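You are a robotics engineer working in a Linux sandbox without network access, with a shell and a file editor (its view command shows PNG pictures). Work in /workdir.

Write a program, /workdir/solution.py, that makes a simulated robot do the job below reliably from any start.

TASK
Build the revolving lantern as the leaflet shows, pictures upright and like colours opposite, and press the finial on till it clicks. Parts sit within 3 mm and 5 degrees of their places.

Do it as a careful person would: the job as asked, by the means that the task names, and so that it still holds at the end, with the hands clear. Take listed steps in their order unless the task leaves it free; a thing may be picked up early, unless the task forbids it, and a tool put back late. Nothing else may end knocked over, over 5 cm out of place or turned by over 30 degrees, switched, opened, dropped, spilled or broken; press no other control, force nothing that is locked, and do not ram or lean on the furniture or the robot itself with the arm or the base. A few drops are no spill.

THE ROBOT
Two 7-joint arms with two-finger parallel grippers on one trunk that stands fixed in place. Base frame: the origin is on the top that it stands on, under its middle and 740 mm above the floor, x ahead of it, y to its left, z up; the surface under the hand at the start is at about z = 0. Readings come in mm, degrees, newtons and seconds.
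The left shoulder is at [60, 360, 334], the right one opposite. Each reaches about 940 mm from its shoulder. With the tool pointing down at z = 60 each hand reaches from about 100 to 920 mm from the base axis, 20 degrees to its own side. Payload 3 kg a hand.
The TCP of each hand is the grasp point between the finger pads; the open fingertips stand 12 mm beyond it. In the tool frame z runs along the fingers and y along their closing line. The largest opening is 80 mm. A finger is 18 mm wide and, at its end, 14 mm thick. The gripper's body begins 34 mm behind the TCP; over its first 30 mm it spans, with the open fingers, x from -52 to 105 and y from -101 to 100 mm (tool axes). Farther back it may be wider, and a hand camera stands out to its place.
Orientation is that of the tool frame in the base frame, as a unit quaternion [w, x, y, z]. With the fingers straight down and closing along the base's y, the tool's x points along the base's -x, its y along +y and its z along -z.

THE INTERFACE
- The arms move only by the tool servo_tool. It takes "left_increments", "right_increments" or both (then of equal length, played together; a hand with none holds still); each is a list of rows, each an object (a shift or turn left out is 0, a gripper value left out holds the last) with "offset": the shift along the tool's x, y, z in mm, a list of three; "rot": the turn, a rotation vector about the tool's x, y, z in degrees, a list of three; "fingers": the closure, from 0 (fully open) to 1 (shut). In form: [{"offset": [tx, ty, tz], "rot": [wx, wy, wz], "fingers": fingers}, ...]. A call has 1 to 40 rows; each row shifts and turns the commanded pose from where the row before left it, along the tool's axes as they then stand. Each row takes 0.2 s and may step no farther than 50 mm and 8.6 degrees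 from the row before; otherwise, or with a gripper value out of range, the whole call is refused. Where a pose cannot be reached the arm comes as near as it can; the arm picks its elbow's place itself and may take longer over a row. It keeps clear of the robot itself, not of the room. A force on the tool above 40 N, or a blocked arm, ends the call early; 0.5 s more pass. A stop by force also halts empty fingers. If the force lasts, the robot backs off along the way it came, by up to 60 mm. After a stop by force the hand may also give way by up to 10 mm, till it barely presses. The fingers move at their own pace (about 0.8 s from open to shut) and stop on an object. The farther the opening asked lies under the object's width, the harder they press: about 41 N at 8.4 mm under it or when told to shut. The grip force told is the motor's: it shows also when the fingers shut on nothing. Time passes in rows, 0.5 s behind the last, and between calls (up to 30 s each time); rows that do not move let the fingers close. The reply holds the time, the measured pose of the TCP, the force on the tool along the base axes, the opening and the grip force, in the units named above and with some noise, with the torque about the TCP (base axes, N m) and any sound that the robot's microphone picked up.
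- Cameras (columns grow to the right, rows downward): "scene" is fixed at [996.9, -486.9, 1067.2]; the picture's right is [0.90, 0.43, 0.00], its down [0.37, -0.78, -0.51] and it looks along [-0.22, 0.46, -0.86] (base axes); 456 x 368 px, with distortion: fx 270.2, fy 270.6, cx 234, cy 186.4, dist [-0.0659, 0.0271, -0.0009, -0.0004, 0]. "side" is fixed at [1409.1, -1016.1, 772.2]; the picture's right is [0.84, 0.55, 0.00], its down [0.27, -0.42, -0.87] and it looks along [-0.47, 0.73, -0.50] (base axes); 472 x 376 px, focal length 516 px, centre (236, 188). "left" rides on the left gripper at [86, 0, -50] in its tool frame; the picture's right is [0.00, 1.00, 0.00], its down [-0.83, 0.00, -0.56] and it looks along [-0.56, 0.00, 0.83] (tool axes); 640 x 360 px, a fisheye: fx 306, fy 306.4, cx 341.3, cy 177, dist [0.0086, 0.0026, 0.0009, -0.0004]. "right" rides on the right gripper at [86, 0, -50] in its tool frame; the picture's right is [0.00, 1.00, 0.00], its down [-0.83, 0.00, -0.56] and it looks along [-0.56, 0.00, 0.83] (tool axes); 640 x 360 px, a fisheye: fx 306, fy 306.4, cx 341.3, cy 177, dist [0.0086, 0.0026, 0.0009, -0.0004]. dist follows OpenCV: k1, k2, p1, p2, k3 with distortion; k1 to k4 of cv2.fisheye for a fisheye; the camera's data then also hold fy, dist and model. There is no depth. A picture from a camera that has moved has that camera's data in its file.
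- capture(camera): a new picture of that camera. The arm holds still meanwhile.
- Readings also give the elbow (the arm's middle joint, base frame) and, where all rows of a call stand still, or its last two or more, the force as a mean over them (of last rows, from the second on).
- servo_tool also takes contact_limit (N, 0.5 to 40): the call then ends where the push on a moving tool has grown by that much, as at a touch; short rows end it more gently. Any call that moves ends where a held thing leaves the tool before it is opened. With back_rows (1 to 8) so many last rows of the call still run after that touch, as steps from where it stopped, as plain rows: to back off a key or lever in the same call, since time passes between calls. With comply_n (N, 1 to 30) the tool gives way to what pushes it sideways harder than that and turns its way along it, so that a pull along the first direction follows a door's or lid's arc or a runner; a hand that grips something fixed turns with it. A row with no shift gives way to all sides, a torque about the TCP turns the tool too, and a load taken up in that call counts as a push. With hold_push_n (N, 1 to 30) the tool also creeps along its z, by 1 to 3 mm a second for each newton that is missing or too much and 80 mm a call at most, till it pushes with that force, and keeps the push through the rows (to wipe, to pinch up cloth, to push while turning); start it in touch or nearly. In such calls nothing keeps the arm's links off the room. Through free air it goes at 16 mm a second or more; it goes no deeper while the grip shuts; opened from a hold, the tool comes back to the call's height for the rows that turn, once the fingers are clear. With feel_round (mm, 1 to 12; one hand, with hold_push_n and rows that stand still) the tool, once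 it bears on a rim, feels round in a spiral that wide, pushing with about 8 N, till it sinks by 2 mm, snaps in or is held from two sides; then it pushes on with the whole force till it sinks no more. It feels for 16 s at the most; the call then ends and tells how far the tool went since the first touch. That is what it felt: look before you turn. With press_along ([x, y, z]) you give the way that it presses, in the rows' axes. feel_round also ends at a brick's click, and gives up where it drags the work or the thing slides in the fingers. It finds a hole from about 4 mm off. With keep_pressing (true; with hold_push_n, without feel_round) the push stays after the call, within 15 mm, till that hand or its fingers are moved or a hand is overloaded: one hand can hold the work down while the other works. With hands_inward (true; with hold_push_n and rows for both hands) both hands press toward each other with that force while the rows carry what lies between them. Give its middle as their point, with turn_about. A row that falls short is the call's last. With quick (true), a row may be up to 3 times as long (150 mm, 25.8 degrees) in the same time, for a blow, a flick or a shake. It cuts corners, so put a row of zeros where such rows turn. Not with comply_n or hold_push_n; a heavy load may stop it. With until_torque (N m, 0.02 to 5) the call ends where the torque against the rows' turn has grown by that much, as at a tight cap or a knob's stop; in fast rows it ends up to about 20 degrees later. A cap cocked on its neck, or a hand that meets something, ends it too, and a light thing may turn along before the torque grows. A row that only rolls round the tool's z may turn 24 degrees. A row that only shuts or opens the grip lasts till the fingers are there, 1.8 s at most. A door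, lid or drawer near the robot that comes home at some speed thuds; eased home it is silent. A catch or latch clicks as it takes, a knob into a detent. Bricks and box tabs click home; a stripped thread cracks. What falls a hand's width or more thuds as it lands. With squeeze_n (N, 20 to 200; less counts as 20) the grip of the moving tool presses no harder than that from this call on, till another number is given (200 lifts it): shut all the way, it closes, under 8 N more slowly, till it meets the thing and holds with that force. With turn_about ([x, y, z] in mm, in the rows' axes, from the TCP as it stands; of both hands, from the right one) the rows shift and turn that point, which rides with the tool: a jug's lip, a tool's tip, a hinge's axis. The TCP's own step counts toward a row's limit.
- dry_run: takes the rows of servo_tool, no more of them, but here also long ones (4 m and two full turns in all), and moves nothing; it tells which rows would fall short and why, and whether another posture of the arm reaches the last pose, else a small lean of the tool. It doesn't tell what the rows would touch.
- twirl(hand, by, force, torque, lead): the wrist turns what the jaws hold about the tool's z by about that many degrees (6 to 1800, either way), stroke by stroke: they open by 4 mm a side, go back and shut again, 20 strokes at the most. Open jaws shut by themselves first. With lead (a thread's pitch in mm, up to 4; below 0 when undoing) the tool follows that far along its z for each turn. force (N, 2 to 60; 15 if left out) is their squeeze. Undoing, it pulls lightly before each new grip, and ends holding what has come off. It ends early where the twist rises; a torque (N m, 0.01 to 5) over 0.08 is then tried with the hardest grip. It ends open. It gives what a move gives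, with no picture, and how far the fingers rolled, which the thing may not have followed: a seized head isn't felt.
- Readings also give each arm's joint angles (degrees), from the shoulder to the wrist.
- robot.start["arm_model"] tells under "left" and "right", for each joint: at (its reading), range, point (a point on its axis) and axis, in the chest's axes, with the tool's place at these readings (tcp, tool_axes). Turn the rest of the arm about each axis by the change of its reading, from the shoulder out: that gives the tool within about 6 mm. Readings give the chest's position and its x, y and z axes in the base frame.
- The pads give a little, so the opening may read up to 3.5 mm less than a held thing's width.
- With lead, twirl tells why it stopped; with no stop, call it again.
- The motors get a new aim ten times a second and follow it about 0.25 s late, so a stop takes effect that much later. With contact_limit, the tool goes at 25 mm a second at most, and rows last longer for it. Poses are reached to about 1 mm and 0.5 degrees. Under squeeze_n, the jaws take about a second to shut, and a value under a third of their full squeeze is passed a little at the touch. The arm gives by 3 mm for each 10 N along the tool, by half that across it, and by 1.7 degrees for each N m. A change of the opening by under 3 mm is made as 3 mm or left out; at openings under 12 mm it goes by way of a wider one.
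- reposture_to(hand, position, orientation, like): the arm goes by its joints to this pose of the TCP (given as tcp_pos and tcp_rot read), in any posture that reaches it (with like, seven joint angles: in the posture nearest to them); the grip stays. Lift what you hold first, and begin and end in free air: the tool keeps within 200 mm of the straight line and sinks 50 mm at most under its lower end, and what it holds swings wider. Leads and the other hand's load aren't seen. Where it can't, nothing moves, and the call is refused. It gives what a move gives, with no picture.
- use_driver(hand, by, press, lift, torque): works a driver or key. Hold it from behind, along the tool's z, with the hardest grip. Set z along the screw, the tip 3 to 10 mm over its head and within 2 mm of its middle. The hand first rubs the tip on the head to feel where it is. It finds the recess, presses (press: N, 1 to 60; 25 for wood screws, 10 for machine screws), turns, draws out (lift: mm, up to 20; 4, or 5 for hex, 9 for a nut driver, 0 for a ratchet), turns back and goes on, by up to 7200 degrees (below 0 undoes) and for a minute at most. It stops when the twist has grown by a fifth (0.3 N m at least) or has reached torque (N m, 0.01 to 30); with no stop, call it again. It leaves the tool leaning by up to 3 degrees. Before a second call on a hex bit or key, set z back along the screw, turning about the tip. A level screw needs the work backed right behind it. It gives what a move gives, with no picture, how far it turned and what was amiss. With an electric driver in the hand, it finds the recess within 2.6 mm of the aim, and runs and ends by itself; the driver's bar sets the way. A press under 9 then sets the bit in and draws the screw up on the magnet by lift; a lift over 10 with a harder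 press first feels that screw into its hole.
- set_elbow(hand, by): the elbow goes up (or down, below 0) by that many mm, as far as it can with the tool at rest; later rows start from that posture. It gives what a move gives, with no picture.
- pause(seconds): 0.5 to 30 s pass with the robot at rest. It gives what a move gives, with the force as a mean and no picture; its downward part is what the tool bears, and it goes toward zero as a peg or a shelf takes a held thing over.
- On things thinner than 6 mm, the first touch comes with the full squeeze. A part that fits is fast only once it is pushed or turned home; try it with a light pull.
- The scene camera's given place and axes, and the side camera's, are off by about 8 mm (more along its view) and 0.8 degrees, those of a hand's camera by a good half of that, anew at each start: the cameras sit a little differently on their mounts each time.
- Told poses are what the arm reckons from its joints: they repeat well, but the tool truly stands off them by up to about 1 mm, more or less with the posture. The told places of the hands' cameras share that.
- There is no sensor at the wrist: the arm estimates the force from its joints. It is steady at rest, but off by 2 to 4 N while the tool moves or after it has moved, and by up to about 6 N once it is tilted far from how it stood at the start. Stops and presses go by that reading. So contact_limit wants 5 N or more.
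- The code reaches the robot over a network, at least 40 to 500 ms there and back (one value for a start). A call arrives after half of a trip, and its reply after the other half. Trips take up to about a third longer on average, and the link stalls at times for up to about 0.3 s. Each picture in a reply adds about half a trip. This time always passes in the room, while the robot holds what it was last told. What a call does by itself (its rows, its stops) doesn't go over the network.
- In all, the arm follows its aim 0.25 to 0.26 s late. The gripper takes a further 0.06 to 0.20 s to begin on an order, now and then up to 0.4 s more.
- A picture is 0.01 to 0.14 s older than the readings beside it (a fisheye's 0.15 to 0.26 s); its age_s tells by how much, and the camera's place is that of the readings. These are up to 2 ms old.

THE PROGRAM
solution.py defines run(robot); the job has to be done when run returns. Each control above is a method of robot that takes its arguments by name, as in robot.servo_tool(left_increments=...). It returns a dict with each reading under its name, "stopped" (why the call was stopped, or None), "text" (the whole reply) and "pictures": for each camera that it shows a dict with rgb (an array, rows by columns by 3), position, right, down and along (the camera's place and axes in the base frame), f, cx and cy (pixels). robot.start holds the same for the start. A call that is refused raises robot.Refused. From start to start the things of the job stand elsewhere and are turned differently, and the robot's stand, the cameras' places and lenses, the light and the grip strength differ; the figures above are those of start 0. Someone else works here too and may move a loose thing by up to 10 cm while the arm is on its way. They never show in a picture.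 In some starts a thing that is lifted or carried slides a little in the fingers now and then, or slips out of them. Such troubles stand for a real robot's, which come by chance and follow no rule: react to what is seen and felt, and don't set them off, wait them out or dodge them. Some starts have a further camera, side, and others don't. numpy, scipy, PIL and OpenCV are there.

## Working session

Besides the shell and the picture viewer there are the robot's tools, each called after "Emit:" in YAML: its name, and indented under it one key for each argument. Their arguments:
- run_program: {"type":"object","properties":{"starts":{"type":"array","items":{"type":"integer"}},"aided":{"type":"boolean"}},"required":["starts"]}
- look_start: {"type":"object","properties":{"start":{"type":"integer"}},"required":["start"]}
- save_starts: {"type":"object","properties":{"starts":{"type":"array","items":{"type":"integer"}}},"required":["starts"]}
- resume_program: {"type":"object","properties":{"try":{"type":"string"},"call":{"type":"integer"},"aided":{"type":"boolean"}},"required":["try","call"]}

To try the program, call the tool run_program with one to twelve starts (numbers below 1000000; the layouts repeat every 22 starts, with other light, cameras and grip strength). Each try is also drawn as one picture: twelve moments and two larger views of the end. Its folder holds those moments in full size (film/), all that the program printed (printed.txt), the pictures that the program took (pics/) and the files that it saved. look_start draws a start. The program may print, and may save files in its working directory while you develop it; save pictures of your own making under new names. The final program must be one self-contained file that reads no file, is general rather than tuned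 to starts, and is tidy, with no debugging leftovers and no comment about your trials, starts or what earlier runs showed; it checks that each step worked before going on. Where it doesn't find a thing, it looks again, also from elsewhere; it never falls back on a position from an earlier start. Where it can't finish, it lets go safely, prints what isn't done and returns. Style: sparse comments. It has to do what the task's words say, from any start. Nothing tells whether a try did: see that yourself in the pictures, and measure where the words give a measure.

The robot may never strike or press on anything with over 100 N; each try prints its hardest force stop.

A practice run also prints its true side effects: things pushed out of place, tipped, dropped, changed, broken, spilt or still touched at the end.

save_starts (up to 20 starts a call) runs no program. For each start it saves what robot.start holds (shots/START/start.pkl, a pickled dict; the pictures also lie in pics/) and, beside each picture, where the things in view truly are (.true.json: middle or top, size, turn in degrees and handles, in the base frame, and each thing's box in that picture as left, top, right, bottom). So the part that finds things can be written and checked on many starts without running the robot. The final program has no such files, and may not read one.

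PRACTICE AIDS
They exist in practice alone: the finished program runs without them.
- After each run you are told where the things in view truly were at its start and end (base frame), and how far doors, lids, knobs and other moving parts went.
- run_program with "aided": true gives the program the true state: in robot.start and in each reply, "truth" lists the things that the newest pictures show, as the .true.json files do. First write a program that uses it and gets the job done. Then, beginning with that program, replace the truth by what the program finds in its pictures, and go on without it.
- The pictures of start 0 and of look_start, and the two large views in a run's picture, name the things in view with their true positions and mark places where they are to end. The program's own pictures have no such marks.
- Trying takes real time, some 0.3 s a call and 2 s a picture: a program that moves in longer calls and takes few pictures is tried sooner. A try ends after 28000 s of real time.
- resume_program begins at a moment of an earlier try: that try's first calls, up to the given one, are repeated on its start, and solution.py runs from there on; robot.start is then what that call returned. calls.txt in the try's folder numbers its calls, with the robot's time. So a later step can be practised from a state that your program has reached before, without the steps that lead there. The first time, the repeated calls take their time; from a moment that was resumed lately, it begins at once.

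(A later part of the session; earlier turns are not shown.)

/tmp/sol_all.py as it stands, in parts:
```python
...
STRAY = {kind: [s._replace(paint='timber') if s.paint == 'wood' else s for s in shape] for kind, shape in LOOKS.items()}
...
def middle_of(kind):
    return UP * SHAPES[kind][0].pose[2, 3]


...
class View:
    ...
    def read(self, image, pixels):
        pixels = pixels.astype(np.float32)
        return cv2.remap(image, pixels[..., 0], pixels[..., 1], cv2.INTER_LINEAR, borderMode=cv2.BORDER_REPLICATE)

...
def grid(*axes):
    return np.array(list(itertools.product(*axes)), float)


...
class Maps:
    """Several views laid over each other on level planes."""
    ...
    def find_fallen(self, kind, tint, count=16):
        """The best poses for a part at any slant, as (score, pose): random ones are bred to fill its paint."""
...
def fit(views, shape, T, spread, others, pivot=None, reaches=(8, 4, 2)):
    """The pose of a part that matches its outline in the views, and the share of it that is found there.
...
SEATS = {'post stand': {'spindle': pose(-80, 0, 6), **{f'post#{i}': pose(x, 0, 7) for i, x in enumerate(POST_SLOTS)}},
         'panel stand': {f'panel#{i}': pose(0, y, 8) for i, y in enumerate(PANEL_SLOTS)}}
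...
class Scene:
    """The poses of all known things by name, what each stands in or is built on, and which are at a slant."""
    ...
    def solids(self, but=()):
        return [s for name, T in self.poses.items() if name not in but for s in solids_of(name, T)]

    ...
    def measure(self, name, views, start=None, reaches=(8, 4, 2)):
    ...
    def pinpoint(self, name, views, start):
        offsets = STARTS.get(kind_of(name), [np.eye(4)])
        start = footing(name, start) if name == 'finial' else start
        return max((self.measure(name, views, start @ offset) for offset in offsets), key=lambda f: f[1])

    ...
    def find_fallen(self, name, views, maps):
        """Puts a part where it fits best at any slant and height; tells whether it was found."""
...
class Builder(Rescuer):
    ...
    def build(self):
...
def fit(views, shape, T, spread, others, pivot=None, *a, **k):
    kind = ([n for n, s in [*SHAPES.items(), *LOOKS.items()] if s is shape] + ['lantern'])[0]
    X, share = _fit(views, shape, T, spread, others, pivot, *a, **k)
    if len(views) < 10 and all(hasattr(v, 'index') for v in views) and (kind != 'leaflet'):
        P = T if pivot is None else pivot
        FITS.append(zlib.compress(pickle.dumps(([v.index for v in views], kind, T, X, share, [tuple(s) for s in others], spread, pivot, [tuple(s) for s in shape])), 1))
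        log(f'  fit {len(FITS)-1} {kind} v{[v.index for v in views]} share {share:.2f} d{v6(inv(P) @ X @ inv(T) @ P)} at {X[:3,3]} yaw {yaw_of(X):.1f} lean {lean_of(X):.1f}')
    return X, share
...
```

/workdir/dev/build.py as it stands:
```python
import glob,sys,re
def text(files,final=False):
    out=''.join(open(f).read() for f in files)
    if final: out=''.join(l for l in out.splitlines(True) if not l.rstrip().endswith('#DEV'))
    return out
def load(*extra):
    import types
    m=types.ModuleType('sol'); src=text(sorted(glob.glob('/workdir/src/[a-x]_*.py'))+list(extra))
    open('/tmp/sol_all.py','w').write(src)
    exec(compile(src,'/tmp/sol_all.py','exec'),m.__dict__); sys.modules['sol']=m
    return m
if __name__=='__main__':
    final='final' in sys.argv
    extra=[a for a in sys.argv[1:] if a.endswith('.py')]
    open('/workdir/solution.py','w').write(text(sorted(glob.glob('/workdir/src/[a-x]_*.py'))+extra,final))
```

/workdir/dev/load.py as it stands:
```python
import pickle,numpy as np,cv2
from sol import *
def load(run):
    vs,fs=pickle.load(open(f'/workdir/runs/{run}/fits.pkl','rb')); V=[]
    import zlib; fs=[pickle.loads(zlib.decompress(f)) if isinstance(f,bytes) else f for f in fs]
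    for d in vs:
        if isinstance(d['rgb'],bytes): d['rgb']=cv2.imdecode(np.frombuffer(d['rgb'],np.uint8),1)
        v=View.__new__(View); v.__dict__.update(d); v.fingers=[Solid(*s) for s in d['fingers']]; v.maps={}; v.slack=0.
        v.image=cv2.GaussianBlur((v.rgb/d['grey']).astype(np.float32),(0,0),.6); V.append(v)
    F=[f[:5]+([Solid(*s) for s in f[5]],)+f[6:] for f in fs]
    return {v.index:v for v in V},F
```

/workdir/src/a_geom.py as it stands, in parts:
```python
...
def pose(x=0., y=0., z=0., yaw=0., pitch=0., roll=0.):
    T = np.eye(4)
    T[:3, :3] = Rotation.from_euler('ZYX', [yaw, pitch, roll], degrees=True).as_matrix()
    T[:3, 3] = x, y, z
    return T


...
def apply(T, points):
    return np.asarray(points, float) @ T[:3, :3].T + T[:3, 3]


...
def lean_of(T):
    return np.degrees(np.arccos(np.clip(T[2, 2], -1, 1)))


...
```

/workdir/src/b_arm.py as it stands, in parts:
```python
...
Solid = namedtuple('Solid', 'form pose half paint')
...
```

View /workdir/runs/087_start178/film.png

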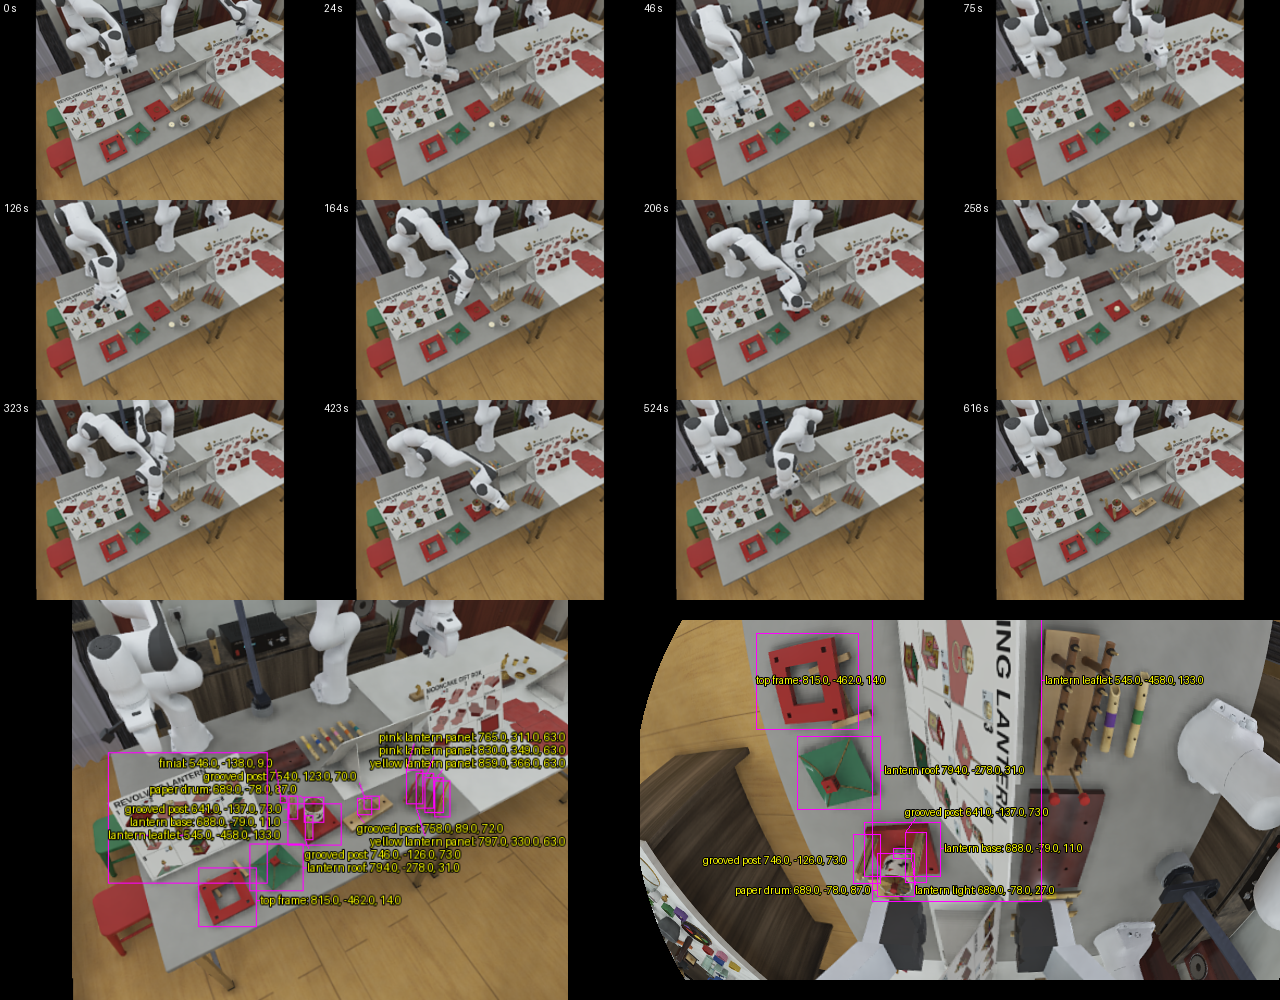

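```bash
cd /workdir; ls runs/087_start178/pics | tail -20; cat dev/fv.py | head -40; grep -n "^  fit" runs/087_start178/log.txt | tail -60 | cut -c1-170
```

```text
337_left.json
337_left.png
338_right.json
338_right.png
347_left.json
347_left.png
356_left.json
356_left.png
364_left.json
364_left.png
368_left.json
368_left.png
373_left.json
373_left.png
381_right.json
381_right.png
386_left.json
386_left.png
390_left.json
390_left.png
import build,sys
build.load()
from load import *
from meas import sheet
def draw(v,kind,T,others,scale=3,pad=12,reach=3,full=False,raw=False):
    im=cv2.resize(v.rgb[:,:,::-1],None,fx=scale,fy=scale,interpolation=cv2.INTER_CUBIC)
    P,px,n,pa=visible_outline(v,placed(T,LOOKS[kind] if isinstance(kind,str) else [Solid(*s) for s in kind]),others)
    if len(P) and not raw:
        off,sure=trace(v,px,n,pa,reach)
        for p,o,s in zip(px,off,sure):
            c=(0,255,0) if s>.4 and abs(o)<1 else (0,255,255) if s>.4 else (255,0,255)
            cv2.circle(im,tuple(np.rint(((p+.5)*scale-.5)*4).astype(int)),4,c,-1,cv2.LINE_AA,2)
    if not full:
        if not len(P): px=v.project(T[:3,3])[None]
        a=np.maximum(px.min(0)-pad,0)*scale; b=(px.max(0)+pad)*scale
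        im=im[int(a[1]):int(b[1]),int(a[0]):int(b[0])]
    return np.ascontiguousarray(im[::-1,::-1])
if __name__=='__main__':
    V,F=load(sys.argv[1]); ims=[]; scale=3
    for a in sys.argv[2:]:
        if a[0]=='x': scale=float(a[1:]); continue
        if a[0]=='v': im=np.ascontiguousarray(cv2.resize(V[int(a[1:])].rgb[::-1,::-1,::-1],None,fx=scale,fy=scale,interpolation=cv2.INTER_CUBIC))
        else:
            f=F[int(a.rstrip('ro'))]; im=draw(V[f[0][0 if 'o' in a else -1]],f[1] if f[1] in SHAPES else f[8],f[3],f[5],scale,raw=a[-1]=='r')
        cv2.putText(im,a,(3,14),0,.5,(255,0,0),2); ims.append(im)
    sheet(ims,W=1600)
821:  fit 443 lantern v[58, 59] share 0.85 d[-0.   -0.03  0.01 -0.01  0.   -0.08] at [688.99 -78.44  -0.54] yaw 5.5 lean 0.0
822:  fit 444 lantern v[58, 59] share 0.84 d[-0.02 -0.06  0.03 -0.06  0.   -0.13] at [688.98 -78.47  -0.52] yaw 5.4 lean 0.1
823:  fit 445 lantern v[59] share 0.77 d[-0.86  0.31 -0.39 -0.02 -0.    0.  ] at [688.1  -78.21  -0.94] yaw 5.5 lean 0.0
824:  fit 446 post v[58, 59] share 0.93 d[ 0.07 -0.08  0.13  0.05  0.17 -0.  ] at [ 641.36 -136.18    6.75] yaw 5.9 lean 0.4
825:  fit 447 post v[58, 59] share 0.87 d[-0.01  0.11  0.02  0.03  0.31  0.01] at [ 641.02 -136.01  -17.14] yaw 5.8 lean 0.5
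826:  fit 448 post v[58, 59] share 0.87 d[ 0.01  0.1  -0.24  0.04  0.37  0.01] at [ 640.91 -136.05  -12.88] yaw 5.9 lean 0.5
827:  fit 449 post v[58, 59] share 0.88 d[-0.01  0.04 -0.41  0.03  0.38  0.  ] at [ 640.95 -136.08   -8.71] yaw 5.9 lean 0.5
828:  fit 450 post v[58, 59] share 0.88 d[-0.06  0.01 -0.11  0.04  0.34  0.01] at [ 641.08 -136.11   -5.01] yaw 5.9 lean 0.5
829:  fit 451 post v[58, 59] share 0.86 d[ 0.05 -0.04 -0.61  0.02  0.36  0.  ] at [ 641.01 -136.14   -0.51] yaw 5.9 lean 0.5
830:  fit 452 post v[58, 59] share 0.93 d[ 0.35 -0.05 -3.76  0.04  0.21 -0.  ] at [ 641.37 -136.17    6.66] yaw 5.9 lean 0.4
831:  fit 453 post v[58, 59] share 0.93 d[ 0.07 -0.08  0.14  0.05  0.17 -0.  ] at [ 641.36 -136.18    6.74] yaw 5.9 lean 0.4
832:  fit 454 post v[58, 59] share 0.92 d[-0.24 -0.12  4.07  0.05  0.13 -0.  ] at [ 641.35 -136.18    6.8 ] yaw 5.9 lean 0.4
833:  fit 455 post v[58, 59] share 0.93 d[-0.54 -0.14  7.97  0.05  0.09 -0.  ] at [ 641.35 -136.17    6.89] yaw 5.9 lean 0.4
834:  fit 456 post v[58, 59] share 0.61 d[-0.25 -0.18  2.74  0.02  0.37 -0.  ] at [ 641.12 -136.22   16.12] yaw 5.9 lean 0.5
841:  fit 457 lantern v[60, 61] share 0.84 d[-0.09  0.09 -0.1  -0.03 -0.    0.05] at [688.89 -78.35  -0.64] yaw 5.5 lean 0.0
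842:  fit 458 lantern v[60, 61] share 0.84 d[-0.05  0.12 -0.25 -0.07  0.    0.02] at [688.93 -78.33  -0.8 ] yaw 5.5 lean 0.1
843:  fit 459 lantern v[61] share 0.76 d[-0.7   0.34 -0.38 -0.02 -0.01 -0.  ] at [688.17 -78.08  -1.01] yaw 5.5 lean 0.0
844:  fit 460 post v[60, 61] share 0.92 d[ 0.17 -0.08  0.03  0.02 -0.03  0.04] at [ 641.4  -136.26    6.39] yaw 5.5 lean 0.0
845:  fit 461 post v[60, 61] share 0.92 d[ 0.26 -0.1  -0.85  0.01 -0.09 -0.  ] at [ 641.49 -136.27    6.51] yaw 5.5 lean 0.1
846:  fit 462 post v[60, 61] share 0.91 d[ 0.25 -0.13 -4.65 -0.01 -0.11 -0.06] at [ 641.48 -136.3     6.71] yaw 5.4 lean 0.1
847:  fit 463 post v[60, 61] share 0.88 d[ 0.23 -0.14 -8.19 -0.02 -0.15  0.03] at [ 641.44 -136.31    7.17] yaw 5.5 lean 0.1
848:  fit 464 post v[60, 61] share 0.61 d[ 0.06 -0.23 -0.19  0.09 -0.03 -1.97] at [ 641.3  -136.44   19.17] yaw 3.5 lean 0.1
863:  fit 465 post stand v[62] share 0.99 d[-0.06 -0.18 -0.    0.    0.   -0.  ] at [754.72 114.29  -0.  ] yaw 97.9 lean 0.0
864:  fit 466 post stand v[62] share 0.99 d[-0.04 -0.17 -0.    0.    0.    5.98] at [754.71 114.29  -0.  ] yaw 97.9 lean 0.0
865:  fit 467 post stand v[62] share 0.99 d[-0.08 -0.17 -0.    0.    0.   -5.99] at [754.72 114.29  -0.  ] yaw 98.0 lean 0.0
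866:  fit 468 post stand v[62] share 0.99 d[-0.06  3.82 -0.    0.    0.    0.  ] at [754.72 114.29  -0.  ] yaw 98.0 lean 0.0
867:  fit 469 post stand v[62] share 0.99 d[-0.06 -4.17 -0.    0.    0.   -0.01] at [754.71 114.29  -0.  ] yaw 97.9 lean 0.0
868:  fit 470 post v[62] share 0.84 d[-0.    0.    0.   -0.06  0.1   0.01] at [749.19 153.91   7.  ] yaw 97.9 lean 0.1
892:  fit 471 post v[63, 64, 65] share 0.00 d[ 0.   -0.    0.    0.01  0.02 -0.  ] at [749.19 153.91   7.  ] yaw 97.9 lean 0.0
893:  fit 472 post v[63, 64, 65] share 0.02 d[-0.    0.   -0.   -0.01 -0.06 -0.  ] at [736.56 -20.51   6.36] yaw 5.5 lean 0.1
894:  fit 473 post v[63, 64, 65] share 0.00 d[0. 0. 0. 0. 0. 0.] at [631.05 -30.68   6.36] yaw 5.5 lean 0.0
901:  fit 474 post v[63, 64, 65, 66] share 0.16 d[-0.    0.07 -0.   -1.73 -0.02  0.  ] at [749.12 153.9    7.  ] yaw 97.9 lean 1.7
902:  fit 475 post v[63, 64, 65, 66] share 0.02 d[-0.    0.   -0.   -0.01 -0.06 -0.  ] at [736.56 -20.51   6.36] yaw 5.5 lean 0.1
903:  fit 476 post v[63, 64, 65, 66] share 0.00 d[0. 0. 0. 0. 0. 0.] at [631.05 -30.68   6.36] yaw 5.5 lean 0.0
913:  fit 477 post v[63, 64, 65, 66, 67] share 0.21 d[-0.    0.08 -0.   -1.75 -0.1   0.01] at [749.12 153.89   7.  ] yaw 97.9 lean 1.7
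914:  fit 478 post v[63, 64, 65, 66, 67] share 0.02 d[-0.    0.   -0.   -0.08 -0.    0.  ] at [736.56 -20.51   6.36] yaw 5.5 lean 0.1
915:  fit 479 post v[63, 64, 65, 66, 67] share 0.00 d[0. 0. 0. 0. 0. 0.] at [631.05 -30.68   6.36] yaw 5.5 lean 0.0
924:  fit 480 post v[63, 64, 65, 66, 67, 68] share 0.15 d[-0.01  0.08 -0.   -1.75 -0.12  0.01] at [749.12 153.89   7.  ] yaw 97.9 lean 1.8
925:  fit 481 post v[63, 64, 65, 66, 67, 68] share 0.01 d[-0.    0.   -0.   -0.08 -0.    0.  ] at [736.56 -20.51   6.36] yaw 5.5 lean 0.1
926:  fit 482 post v[63, 64, 65, 66, 67, 68] share 0.00 d[0. 0. 0. 0. 0. 0.] at [631.05 -30.68   6.36] yaw 5.5 lean 0.0
932:  fit 483 post v[63, 64, 65, 66, 67, 68, 69] share 0.15 d[-0.01  0.08 -0.   -1.75 -0.12  0.01] at [749.12 153.89   7.  ] yaw 97.9 lean 1.8
933:  fit 484 post v[63, 64, 65, 66, 67, 68, 69] share 0.00 d[ 0.02  0.   -0.   -0.08  0.44  0.02] at [736.58 -20.51   6.36] yaw 5.5 lean 0.4
934:  fit 485 post v[63, 64, 65, 66, 67, 68, 69] share 0.00 d[0. 0. 0. 0. 0. 0.] at [631.05 -30.68   6.36] yaw 5.5 lean 0.0
935:  fit 486 lantern v[63, 64, 65, 66, 67, 68, 69] share 0.34 d[ 6.02 -0.13  1.29 -0.95 -5.67  1.04] at [763.28  92.12 124.39] yaw 117.2 lean 148.5
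936:  fit 487 lantern v[63, 64, 65, 66, 67, 68, 69] share 0.32 d[-3.26  0.79 -4.91  1.05  0.83  0.81] at [749.57 126.72  95.61] yaw -55.4 lean 162.7
937:  fit 488 lantern v[63, 64, 65, 66, 67, 68, 69] share 0.54 d[-1.67  0.9  -6.45  0.63  1.1  -0.6 ] at [759.88 100.83   6.38] yaw -80.5 lean 17.2
938:  fit 489 lantern v[63, 64, 65, 66, 67, 68, 69] share 0.43 d[ 1.11  2.34 -7.59  2.15 -5.64 -2.21] at [761.99  79.7    6.31] yaw 13.2 lean 6.3
939:  fit 490 lantern v[63, 64, 65, 66, 67, 68, 69] share 0.42 d[-0.51 -0.11 -3.11 -1.07 -0.96 -0.49] at [761.43  95.24  13.94] yaw -143.1 lean 10.8
940:  fit 491 lantern v[63, 64, 65, 66, 67, 68, 69] share 0.53 d[-4.06  1.68 -7.11 -2.41 -3.09  0.41] at [759.75 100.88   6.37] yaw -80.9 lean 17.3
941:  fit 492 lantern v[63, 64, 65, 66, 67, 68, 69] share 0.42 d[ 0.94  2.08  6.17 -0.75  6.61  1.88] at [759.49  64.45 132.56] yaw 44.2 lean 162.3
942:  fit 493 lantern v[63, 64, 65, 66, 67, 68, 69] share 0.47 d[  0.8   -2.57 -12.99   0.61   1.84   3.47] at [764.22 101.47   8.63] yaw 179.3 lean 17.3
943:  fit 494 lantern v[63, 64, 65, 66, 67, 68, 69] share 0.37 d[-3.32  0.37 -1.03 -2.74  3.81 -1.51] at [759.14 132.59 100.46] yaw -38.9 lean 164.0
944:  fit 495 lantern v[63, 64, 65, 66, 67, 68, 69] share 0.40 d[-3.67 -2.95  5.14 -4.11  3.16  1.61] at [756.91  63.74 131.34] yaw -32.3 lean 159.4
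945:  fit 496 lantern v[63, 64, 65, 66, 67, 68, 69] share 0.53 d[-0.08 -0.22 -0.63  2.64 -1.81  3.75] at [761.1   61.18 131.28] yaw 97.5 lean 161.1
946:  fit 497 lantern v[63, 64, 65, 66, 67, 68, 69] share 0.25 d[ 0.07  3.82  7.59  1.91  1.73 -8.31] at [743.51  42.9   41.85] yaw 111.3 lean 26.1
947:  fit 498 lantern v[63, 64, 65, 66, 67, 68, 69] share 0.58 d[-1.79  1.91  1.36 -2.01  0.15 -2.61] at [760.46 102.22   6.74] yaw 19.7 lean 18.1
948:  fit 499 lantern v[63, 64, 65, 66, 67, 68, 69] share 0.23 d[ 0.06  0.54 -5.82  2.17  0.72 -0.28] at [752.43 136.43 102.73] yaw -85.0 lean 166.4
949:  fit 500 lantern v[63, 64, 65, 66, 67, 68, 69] share 0.40 d[ 2.8   2.8  -4.83 -5.57  0.95  3.28] at [761.62  98.52  21.48] yaw -178.6 lean 14.5
950:  fit 501 lantern v[63, 64, 65, 66, 67, 68, 69] share 0.32 d[ 2.27  4.42 -2.41  0.4   1.11  0.53] at [760.02 117.24 121.24] yaw 38.3 lean 160.1
951:  fit 502 post v[63, 64, 65, 66, 67, 68, 69] share 0.08 d[-0.02 -0.04 -0.    0.88 -0.48 -0.05] at [749.84 154.94  67.2 ] yaw 97.9 lean 0.9
```

```bash
cd /workdir/dev; python fv.py 087_start178 x1.2 v63 v64 v65 v66 v67 v68 v69; ls -t ../view | head -2; grep -n "def sheet" -A10 meas.py
```

```text
v.png
m.png
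25:def sheet(ims,fn='/workdir/view/v.png',W=1900):
26-    rows=[[]];w=0
27-    for im in ims:
28-        if w+im.shape[1]>W and rows[-1]: rows.append([]);w=0
29-        rows[-1].append(im);w+=im.shape[1]
30-    Wm=max(sum(i.shape[1] for i in r) for r in rows); out=[]
31-    for r in rows:
32-        h=max(i.shape[0] for i in r); a=np.zeros((h,Wm,3),np.uint8);x=0
33-        for i in r: a[:i.shape[0],x:x+i.shape[1]]=i;x+=i.shape[1]
34-        out.append(a)
35-    cv2.imwrite(fn,np.vstack(out))
```

View /workdir/view/v.png

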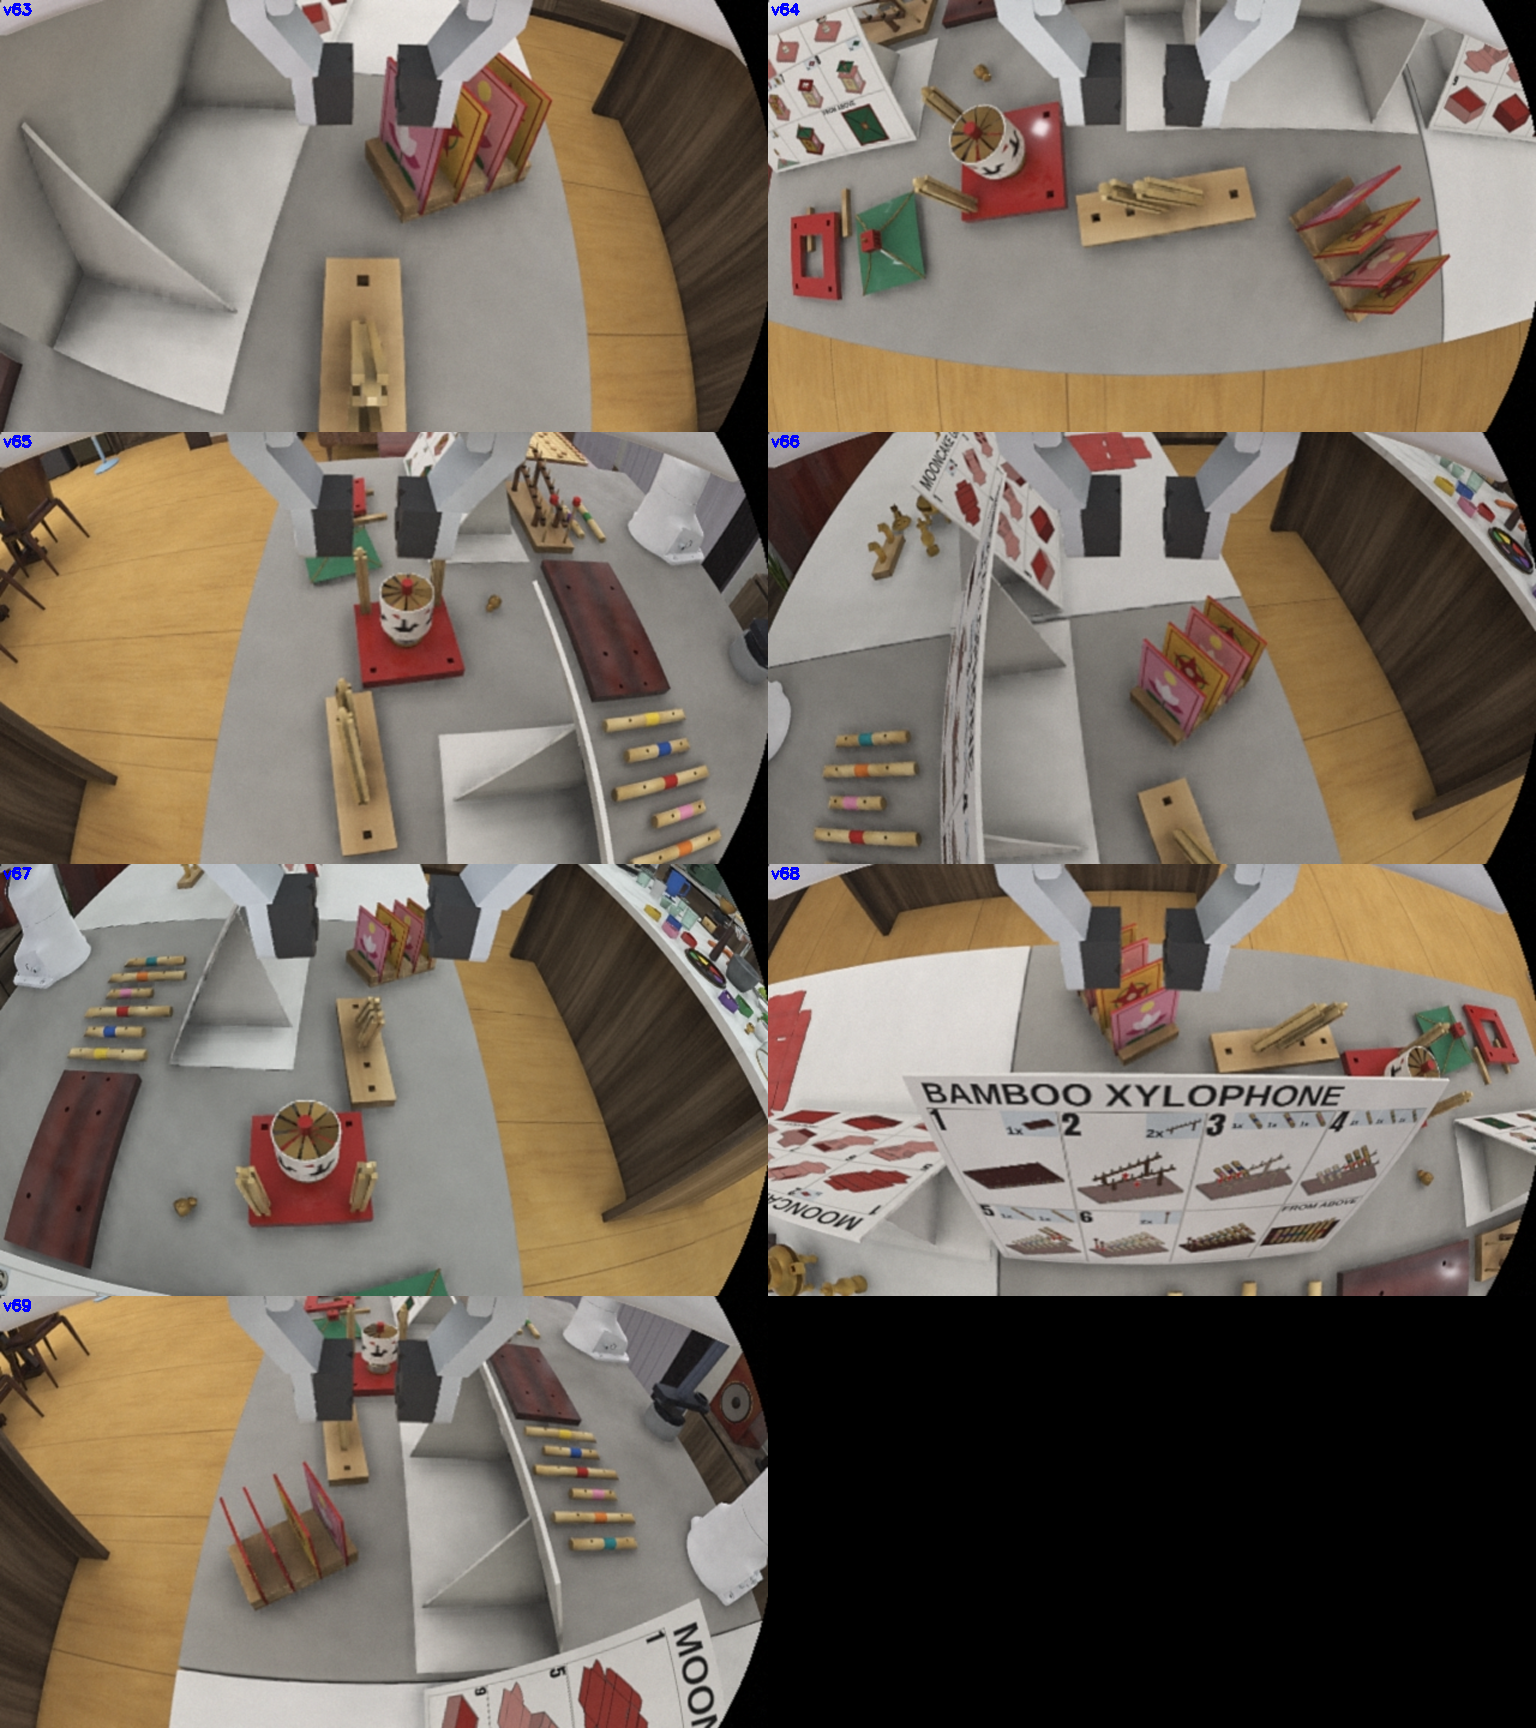

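```bash
cd /workdir/dev; cat load.py; cat res.py; ls ../runs/087_start178/*.pkl; grep -l "post slipped" ../runs/*/log.txt | wc -l; grep -l "post slipped" ../runs/*/log.txt | tr '\n' ' '
```

```text
import pickle,numpy as np,cv2
from sol import *
def load(run):
    vs,fs=pickle.load(open(f'/workdir/runs/{run}/fits.pkl','rb')); V=[]
    import zlib; fs=[pickle.loads(zlib.decompress(f)) if isinstance(f,bytes) else f for f in fs]
    for d in vs:
        if isinstance(d['rgb'],bytes): d['rgb']=cv2.imdecode(np.frombuffer(d['rgb'],np.uint8),1)
        v=View.__new__(View); v.__dict__.update(d); v.fingers=[Solid(*s) for s in d['fingers']]; v.maps={}; v.slack=0.
        v.image=cv2.GaussianBlur((v.rgb/d['grey']).astype(np.float32),(0,0),.6); V.append(v)
    F=[f[:5]+([Solid(*s) for s in f[5]],)+f[6:] for f in fs]
    return {v.index:v for v in V},F
# usage: res.py RUN TAG xfile [call]  -> solution.py that restores the checkpoint
import sys,pickle,zlib,base64,build,glob
run,tag,x=sys.argv[1:4]
d,sc,n=pickle.load(open(f'/workdir/runs/{run}/cp_{tag}.pkl','rb'))
if len(sys.argv)>4: n=int(sys.argv[4])
blob=base64.b64encode(zlib.compress(pickle.dumps((d,sc,n)))).decode()
open('/workdir/solution.py','w').write(build.text(sorted(glob.glob('/workdir/src/[a-x]_*.py'))+['/workdir/dev/hooks.py']+['/workdir/dev/'+f for f in x.split(',')])+f'\nBLOB = {blob!r}\n')
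print('try',run,'call',n)
../runs/087_start178/cp_drum0.pkl
../runs/087_start178/cp_light0.pkl
../runs/087_start178/cp_post2.pkl
../runs/087_start178/cp_post3.pkl
../runs/087_start178/cp_spindle0.pkl
../runs/087_start178/cp_survey.pkl
../runs/087_start178/fits.pkl
10
../runs/048_start77/log.txt ../runs/063_start135/log.txt ../runs/063_start137/log.txt ../runs/074_start0/log.txt ../runs/074_start1/log.txt ../runs/074_start5/log.txt ../runs/080_start141/log.txt ../runs/082_start151/log.txt ../runs/083_start160/log.txt ../runs/087_start178/log.txt 
```

```bash
cd /workdir/dev; cat > t178.py <<'EOF'
import build
build.load('/workdir/dev/hooks.py')
import sol
from load import *
import time
sol.log=lambda *a: None
V,F=load('087_start178')
d,sc,n=pickle.load(open('/workdir/runs/087_start178/cp_post2.pkl','rb'))
S=Scene(); S.__dict__.update(sc); clutter=[Solid(*c) for c in d['clutter']]
views=[V[i] for i in range(63,70)]
S.carriers.pop('post#2'); last=S.poses['post#2'][:3,3]
for n in ['post#0','post#1','post#3','panel#0','panel#1','panel#2','panel#3']:
    T,sh=S.pinpoint(n,views,S.poses[n]); print(n,round(sh,2),round(S.measure(n,views)[1],2),lean_of(T))
def around(span,solids): return Maps(views, solids, (max(last[0] - span, 460), min(max(last[0], 600) + span, 960)),(last[1] - span, last[1] + span))
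stood=S.poses.pop('post#1')
for n in ('post#2','post#1'):
    if n=='post#1': S.poses[n]=stood
    S.dbg=[]; t=time.time()
    print(S.find_fallen(n,views,around(220,S.solids([n])+clutter)),S.dbg,time.time()-t)
    T=S.poses[n]; print(n,apply(T,middle_of('post')),lean_of(T),T[:3,:3].round(2))
EOF
python t178.py; for r in 048_start77 063_start135 063_start137 080_start141 082_start151 083_start160; do echo "## $r"; grep -E "TROUBLE|SALVAGE|HANDOVER|OUTLET|Not fin" ../runs/$r/log.txt ../runs/$r/printed.txt -h | cut -c1-110 | head -8; done
```

```text
post#0 0.81 0.81 0.5352478161104386
post#1 0.19 0.19 1.491519378627814
post#3 0.78 0.78 0.2617727530817596
panel#0 0.66 0.63 3.185199399091295
panel#1 0.7 0.7 2.5732491379451554
panel#2 0.67 0.67 2.318636064613054
panel#3 0.69 0.68 2.0212692882489898
True [(np.float64(0.16), 0.41, 751, 122, 70), (np.float64(0.17), 0.42, 754, 107, 88), (np.float64(0.18), 0.46, 757, 119, 68), (np.float64(0.18), 0.47, 756, 118, 67)] 12.515724420547485
post#2 [754.03 106.98  88.12] 53.008976541149025 [[ 0.11  0.98  0.14]
 [-0.59  0.18 -0.79]
 [-0.8   0.    0.6 ]]
False [(np.float64(0.06), 0.28, 764, 117, 27), (np.float64(0.07), 0.28, 764, 72, 24), (np.float64(0.07), 0.31, 759, 292, 27), (np.float64(0.07), 0.33, 740, 132, 28)] 12.946186542510986
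post#1 [754.54 114.33  73.  ] 3.1945284701301985e-06 [[-0.14 -0.99  0.  ]
 [ 0.99 -0.14 -0.  ]
 [ 0.    0.    1.  ]]
## 048_start77
TROUBLE the drum does not sit right
TROUBLE the post slipped out of the fingers
TROUBLE the post was missed
Not finished, since the post is nowhere to be seen. Not built in: post, panel, frame, roof, finial.
## 063_start135
TROUBLE the post slipped out of the fingers
TROUBLE the finial slipped out of the fingers
## 063_start137
TROUBLE the post slipped out of the fingers
## 080_start141
TROUBLE the post slipped out of the fingers
## 082_start151
TROUBLE the post slipped out of the fingers
TROUBLE the roof slipped out of the fingers
TROUBLE the finial is not where it was
## 083_start160
TROUBLE the post slipped out of the fingers
```

```bash
cd /workdir/runs; for d in 0{5[0-9],6[0-9],7[0-9],8[0-9]}_start*; do if [ -f $d/printed.txt ] && ! grep -q "lantern is built" $d/printed.txt; then echo "$d: $(head -c 150 $d/printed.txt | tr '\n' ' ') | $(grep -h TROUBLE $d/log.txt 2>/dev/null | cut -c9-50 | uniq | tr '\n' ';' | cut -c1-200)"; fi; done; echo; cat 0{5[0-9],6[0-9],7[0-35-9],8[0-9]}_start*/log.txt | grep -h "slipped out" | grep TROUBLE | sort | uniq -c; ls -d 0{5[0-9],6[0-9],7[0-35-9],8[0-9]}_start* | wc -l
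```

```text
050_start46: [{'name': 'pink lantern panel', 'centre': [849.0, 147.0, 2.0], 'size': [96.0, 4.0, 109.0], 'yaw': -180.0, 'tilt': 90, 'foot_top_z': [0.0, 4.0]}] 0.705 | 
051_start46: 0.7265117371907381 [850.2  203.89   2.    90.     0.38   0.38] corner 0 0.0 [817.7 188.2   6.2] corner 0 0.0 [817.7 188.2   6.2] corner 0 0.0 [826.3 1 | 
052_start46: 0.7043693956827196 [848.68 202.6    2.    90.     0.14   0.14] corner 0 0.0 [805.1 198.1  15.2] corner 0 0.0 [805.1 198.1  15.2] corner 0 0.0 [813.6 1 | 
053_start46: ravel(h,r.starts[0,k])                                              ~~~~~~~~^^^^^^^^^^^^^^^^^   File "solution.py", line 1063, in travel     self.swin | 
054_start46: Traceback (most recent call last):   File "solution.py", line 1960, in run     b.travel(h,b.posture(h,(730,-560,300),0,10,0));     ~~~~~~~~^^^^^^^^^^^ | 
055_start46: 0.8725670261139219 [739.91 695.46   2.    90.    -0.35  -0.35] corner 13 0.98 [784.5 588.7  14.7] [784.6 588.5  14.8] [1.4 0.7 1.4] 20 16 0.0 0.0 0.0  | 
056_start1: panel#3 from [774. 138. 147.] -> [([793.0, 97.0, 20.0], 90, [18.0, 22.0])] panel#2 from [790.  90. 164.] -> [([765.0, 69.0, 65.0], 40, [22.0, 108.0])] | 
056_start11: panel#3 no plan panel#3 no plan panel#2 from [713. 127. 173.] -> [([766.0, 121.0, 17.0], 90, [0.0, 33.0])] panel#3 no plan roof from [702.  -6. 170.]  | 
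056_start15: panel#2 from [649. -41. 174.] -> [([658.0, -53.0, 53.0], 16, [0.0, 106.0])] panel#1 from [623. -79. 172.] -> [([657.0, 3.0, 6.0], 90, [4.0, 8.0]), ([6 | 
056_start9: panel#0 from [760.  51. 177.] -> [([764.0, 112.0, 20.0], 90, [18.0, 22.0])] panel#1 from [763. 217. 143.] -> [([827.0, 217.0, 13.0], 100, [0.0, 25.0]) | 
057_start12: spindle from [762. 119.  92.] -> [([762.0, 121.0, 59.0], 0, [18.0, 99.0])] ~~~~~~~~~~~^^^^^^^^^^^^^   File "solution.py", line 1074, in obstacles      | 
057_start17: spindle from [639.  27. 284.] -> [([646.0, 165.0, 7.0], 92, [-5.0, 18.0])] ~~~~~~~~~~~^^^^^^^^^^^^^   File "solution.py", line 1074, in obstacles      | 
057_start2: spindle from [523. -17. 393.] -> [([525.0, 134.0, 41.0], 157, [1.0, 81.0])] light from [763. -53.  53.] -> [([836.0, -52.0, 9.0], 180, [0.0, 18.0])] p | 
057_start20: spindle from [679.  96. 203.] -> [([629.0, 148.0, 7.0], 91, [-3.0, 17.0])] ~~~~~~~~~~~^^^^^^^^^^^^^   File "solution.py", line 1074, in obstacles      | 
057_start4: spindle from [687.  87. 159.] -> [([694.0, 185.0, 6.0], 95, [-6.0, 18.0])] ~~~~~~~~~~~^^^^^^^^^^^^^   File "solution.py", line 1074, in obstacles      | 
057_start6: spindle from [653.  66. 247.] -> [([556.0, 206.0, 7.0], 91, [-2.0, 16.0])] ~~~~~~~~~~~^^^^^^^^^^^^^   File "solution.py", line 1074, in obstacles      | 
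058_start12: light from [839. 211. 106.] -> [([856.0, 215.0, 9.0], 0, [0.0, 18.0])] post#1 from [731. 187. 163.] -> [([731.0, 187.0, 84.0], 0, [18.0, 150.0])] post | 
058_start20: light no plan post#3 from [723. 116. 141.] -> [([655.0, 174.0, 20.0], 99, [1.0, 39.0])] post#1 from [761. 205. 158.] -> [([718.0, 160.0, 73.0], 17, [8 | 
058_start4: light from [774.  -2.  57.] -> [([766.0, -19.0, 19.0], 96, [-8.0, 46.0])] post#2 from [632. -54.  61.] -> [([632.0, -52.0, 84.0], 1, [18.0, 150.0]), ( | 
058_start6: light from [782.   7.  47.] -> [([799.0, -29.0, 9.0], 0, [0.0, 18.0])] post#2 no plan post#1 from [683. 192. 163.] -> [([679.0, 277.0, 8.0], 90, [0.0, | 
059_start81:  | 
059_start92:  | 
059_start93:  | 
059_start94:  | 
059_start99:  | 
060_start117: Not finished, since the drum is nowhere to be seen. Not built in: drum, post, panel, frame, roof, finial.  | the light slipped out of the fingers;the drum does not sit right;the drum is not where it was;
061_start13: Not finished, since the spindle is out of reach. Not built in: spindle, drum, post, panel, frame, roof, finial.  | the spindle was dropped on purpose;the spindle is out of reach;
061_start18: Not finished, since the post is out of reach. Not built in: post, panel, frame, roof, finial.  | the post was dropped on purpose;the post is out of reach;
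061_start2: Not finished, since the spindle is out of reach. Not built in: spindle, drum, post, panel, frame, roof, finial.  | the spindle was dropped on purpose;the spindle is out of reach;
061_start7: Not finished, since the post is out of reach. Not built in: post, panel, frame, roof, finial.  | the drum is not where it was;the drum was dropped on purpose;the post stand is not where it was;the post was dropped on purpose;the post is out of reach;
061_start9: Not finished, since the post is out of reach. Not built in: post, panel, frame, roof, finial.  | the post was dropped on purpose;the post is out of reach;
063_start131: Not finished, since the panel is nowhere to be seen. Not built in: panel, frame, roof, finial.  | the panel slipped out of the fingers;
063_start134: Not finished, since the panel is out of reach. Not built in: panel, frame, roof, finial.  | the drum is not where it was;the panel slipped out of the fingers;the panel is out of reach;
063_start136: Not finished, since the panel is nowhere to be seen. Not built in: panel, frame, roof, finial.  | the panel slipped out of the fingers;
064_start2: spot [ 520. -140.   10.    0.] 103.57564 Traceback (most recent call last):   File "solution.py", line 2138, in run     name = lay(b); checkpoint(b, ' | 
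065_start2: spot [ 520. -140.   10.    0.] 103.58388 laid [[  0.86  -0.03  -0.5  545.62]  [ -0.5    0.01  -0.86 -96.12]  [  0.03   1.    -0.     1.85]  [  0.      | 
066_start2: right [0.  0.  0.5 0.  0.  0.  0.  0.  0.  0.  0.  0.  0.  0.  0.  0.  0.  0.  0.  0.  0.  0.  0.5 0.8] left [0.7 0.4 0.5 0.  0.  0.  0.  0.  0.  0.   | 
067_start2: {'name': 'lantern base', 'centre': [687.0, -79.0, 11.0], 'size': [140.0, 140.0, 22.0], 'yaw': 96.0, 'tilt': 0, 'foot_top_z': [0.0, 22.0]} at [ 546.57  | 
068_start2: right [0.79 0.83 0.96 0.77 0.   0.22] left [0.   0.95 0.81 0.97 0.   0.17] Traceback (most recent call last):   File "solution.py", line 2179, in run  | 
069_start2: right [0.79 0.83 0.96 0.77 0.   0.22] left [0.   0.95 0.81 0.97 0.   0.17] left [('lantern base', [687.0, -79.0, 11.0], 96.0, 0), ('pink lantern', [55 | 
070_start2: down [  0.21 -92.91  15.9 ] [-1.2  0.7 -0.3] 5 50 [-0.9  0.3  0.5] [([697.0, -76.0, 11.0], 97.0, 0), ([578.0, -125.0, 2.0], -83.0, 90)] [([697.0, -76. | 
071_start2: down [  0.48 -82.46  15.9 ] [-1.2  0.2  0.4] 8 0 [  0.68 -75.13  15.8 ] [-1.7 -0.3  0.1] [([691.0, -78.0, 11.0], 0, [0.0, 22.0]), ([571.0, -127.0, 2.0 | 
072_start131: Not finished, since the base is nowhere to be seen. Not built in: light, spindle, drum, post, panel, frame, roof, finial.  | 
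073_start131: Not finished, since the panel could not be reached. Not built in: panel, frame, roof, finial.  | the panel slipped out of the fingers;the panel stand is not where it was;the panel was dropped on purpose;the panel does not show in its place;the panel could not be reached;
074_start0: Not finished, since the post is nowhere to be seen. Not built in: post, panel, frame, roof, finial.  | the post slipped out of the fingers;the post was dropped on purpose;
074_start1: Not finished, since the post is nowhere to be seen. Not built in: post, panel, frame, roof, finial.  | the post was dropped on purpose;the post does not show in its place;the post slipped out of the fingers;the post was dropped on purpose;the post slipped out of the fingers;
074_start10: Not finished, since the panel#1 is hemmed in. Not built in: panel, frame, roof, finial.  | the panel was dropped on purpose;the panel could not be reached;the panel was dropped on purpose;the panel slipped out of the fingers;the panel was dropped on purpose;the panel#1 is hemmed in;
074_start3: Not finished, since the post#1 is hemmed in. Not built in: post, panel, frame, roof, finial.  | the post was dropped on purpose;the post does not go into its place;the post#1 is hemmed in;
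074_start4: Not finished, since the panel is nowhere to be seen. Not built in: panel, frame, roof, finial.  | the panel was dropped on purpose;the panel was missed;the panel was dropped on purpose;
074_start5: Not finished, since the post#1 is hemmed in. Not built in: post, panel, frame, roof, finial.  | the finial slipped out of the fingers;the post was dropped on purpose;the post slipped out of the fingers;the post was dropped on purpose;the post slipped out of the fingers;the post#1 is hemmed in;
074_start6: Not finished, since the panel lies where it cannot be taken. Not built in: panel, frame, roof, finial.  | the finial slipped out of the fingers;the finial has been shifted;the base is not where it was;the panel was dropped on purpose;the panel slipped out of the fingers;the panel was dropped on purpose;th
074_start8: Not finished, since the post lies where it cannot be taken. Not built in: post, panel, frame, roof, finial.  | the drum does not sit right;the post was dropped on purpose;
075_start2: [ 518.1  -143.16    1.6 ] [[ 0.86 -0.03 -0.5 ]  [-0.5   0.01 -0.86]  [ 0.03  1.   -0.  ]] right 0 0 [0. 0.] right 0 180 [0. 0.] right 1 0 [0. 0.] righ | 
076_start138: Not finished, since the spindle is nowhere to be seen. Not built in: spindle, drum, post, panel, frame, roof, finial.  | 
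077_start138: Not finished, since the light is nowhere to be seen. Not built in: light, spindle, drum, post, panel, frame, roof, finial.  | the light does not sit right;the left arm was stopped: stopped in row 8;the light slipped out of the fingers;
078_start4: Not finished, since the panel lies where it cannot be taken. Not built in: panel, frame, roof, finial.  | the panel was missed;the panel could not be reached;
079_start4: [0.7  0.42 0.57] [ 0.37  0.47 -0.8 ] [([767.0, 100.0, 19.0], 100)] at [-3.4 -1.3  4.6] [([767.0, 100.0, 19.0], 100)] [4.65 4.04 2.28] [([768.0, 101.0, | 
080_start138: Not finished, since the finial lies where it cannot be taken. Not built in: finial.  | the finial was missed;the finial slipped out of the fingers;the post does not go into its place;the finial has been shifted;
083_start162: Not finished, since the drum is out of reach. Not built in: drum, post, panel, frame, roof, finial.  | the drum is not where it was;the drum needs another grip;the drum is out of reach;
086_start173: in [795.9 108.8  70.8] [0.1 1.1 2.9] 5.9 [(' base', [795.0, 110.0, 11.0], 0), ('light', [796.0, 111.0, 27.0], 0), ('indle', [796.0, 109.0, 65.0], 2)]  | 
087_start178: Not finished, since the post is nowhere to be seen. Not built in: post, panel, frame, roof, finial.  | the post slipped out of the fingers;

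      2 TROUBLE the finial slipped out of the fingers
      4 TROUBLE the frame slipped out of the fingers
      3 TROUBLE the light slipped out of the fingers
      6 TROUBLE the panel slipped out of the fingers
      6 TROUBLE the post slipped out of the fingers
      4 TROUBLE the roof slipped out of the fingers
128
```

```bash
cd /workdir/dev; cat > t178b.py <<'EOF'
exec(open('t178.py').read().split("for n in ['post#0'")[0])
stood=S.poses.pop('post#1'); S.poses.pop('post#2')
st=S.poses['post stand']
others=S.solids()
for it in range(2):
  for n in ('post#1','post#2'):
    seat=st@SEATS['post stand'][n]; res=[]; t=time.time()
    S.poses.pop(n,None); others=S.solids()
    for d,a in grid(range(0,360,45),(12,24,36)):
        G=seat@pose(z=11,yaw=d,pitch=a)@pose(z=-11,yaw=-d)
        T,sh=fit(views,STRAY['post'],G,[2,2,2,6,6,6],others,G@pose(z=11))
        res.append((round(sh,2),d,a,apply(T,middle_of('post')).round(),round(lean_of(T)),T))
    res.sort(key=lambda r:-r[0]); print(n,time.time()-t,[r[:5] for r in res[:4]])
    S.poses[n]=res[0][5]
EOF
python t178b.py
```

```text
post#1 5.684387683868408 [(0.59, np.float64(180.0), np.float64(36.0), array([758.,  89.,  68.]), 26), (0.56, np.float64(180.0), np.float64(24.0), array([758.,  89.,  69.]), 25), (0.36, np.float64(180.0), np.float64(12.0), array([757., 105.,  69.]), 10), (0.32, np.float64(315.0), np.float64(12.0), array([760., 120.,  71.]), 8)]
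post#2 7.54023289680481 [(0.57, np.float64(180.0), np.float64(36.0), array([754., 125.,  66.]), 31), (0.51, np.float64(180.0), np.float64(24.0), array([753., 129.,  67.]), 26), (0.28, np.float64(225.0), np.float64(12.0), array([755., 145.,  72.]), 9), (0.27, np.float64(180.0), np.float64(12.0), array([750., 143.,  73.]), 10)]
post#1 6.246237516403198 [(0.72, np.float64(180.0), np.float64(36.0), array([758.,  90.,  69.]), 26), (0.64, np.float64(180.0), np.float64(24.0), array([758.,  90.,  69.]), 26), (0.45, np.float64(180.0), np.float64(12.0), array([757., 105.,  67.]), 11), (0.39, np.float64(225.0), np.float64(12.0), array([761., 105.,  72.]), 10)]
post#2 6.1452460289001465 [(0.57, np.float64(180.0), np.float64(36.0), array([754., 125.,  66.]), 31), (0.48, np.float64(180.0), np.float64(24.0), array([753., 129.,  67.]), 26), (0.29, np.float64(225.0), np.float64(12.0), array([755., 145.,  72.]), 9), (0.27, np.float64(180.0), np.float64(12.0), array([750., 143.,  73.]), 10)]
```

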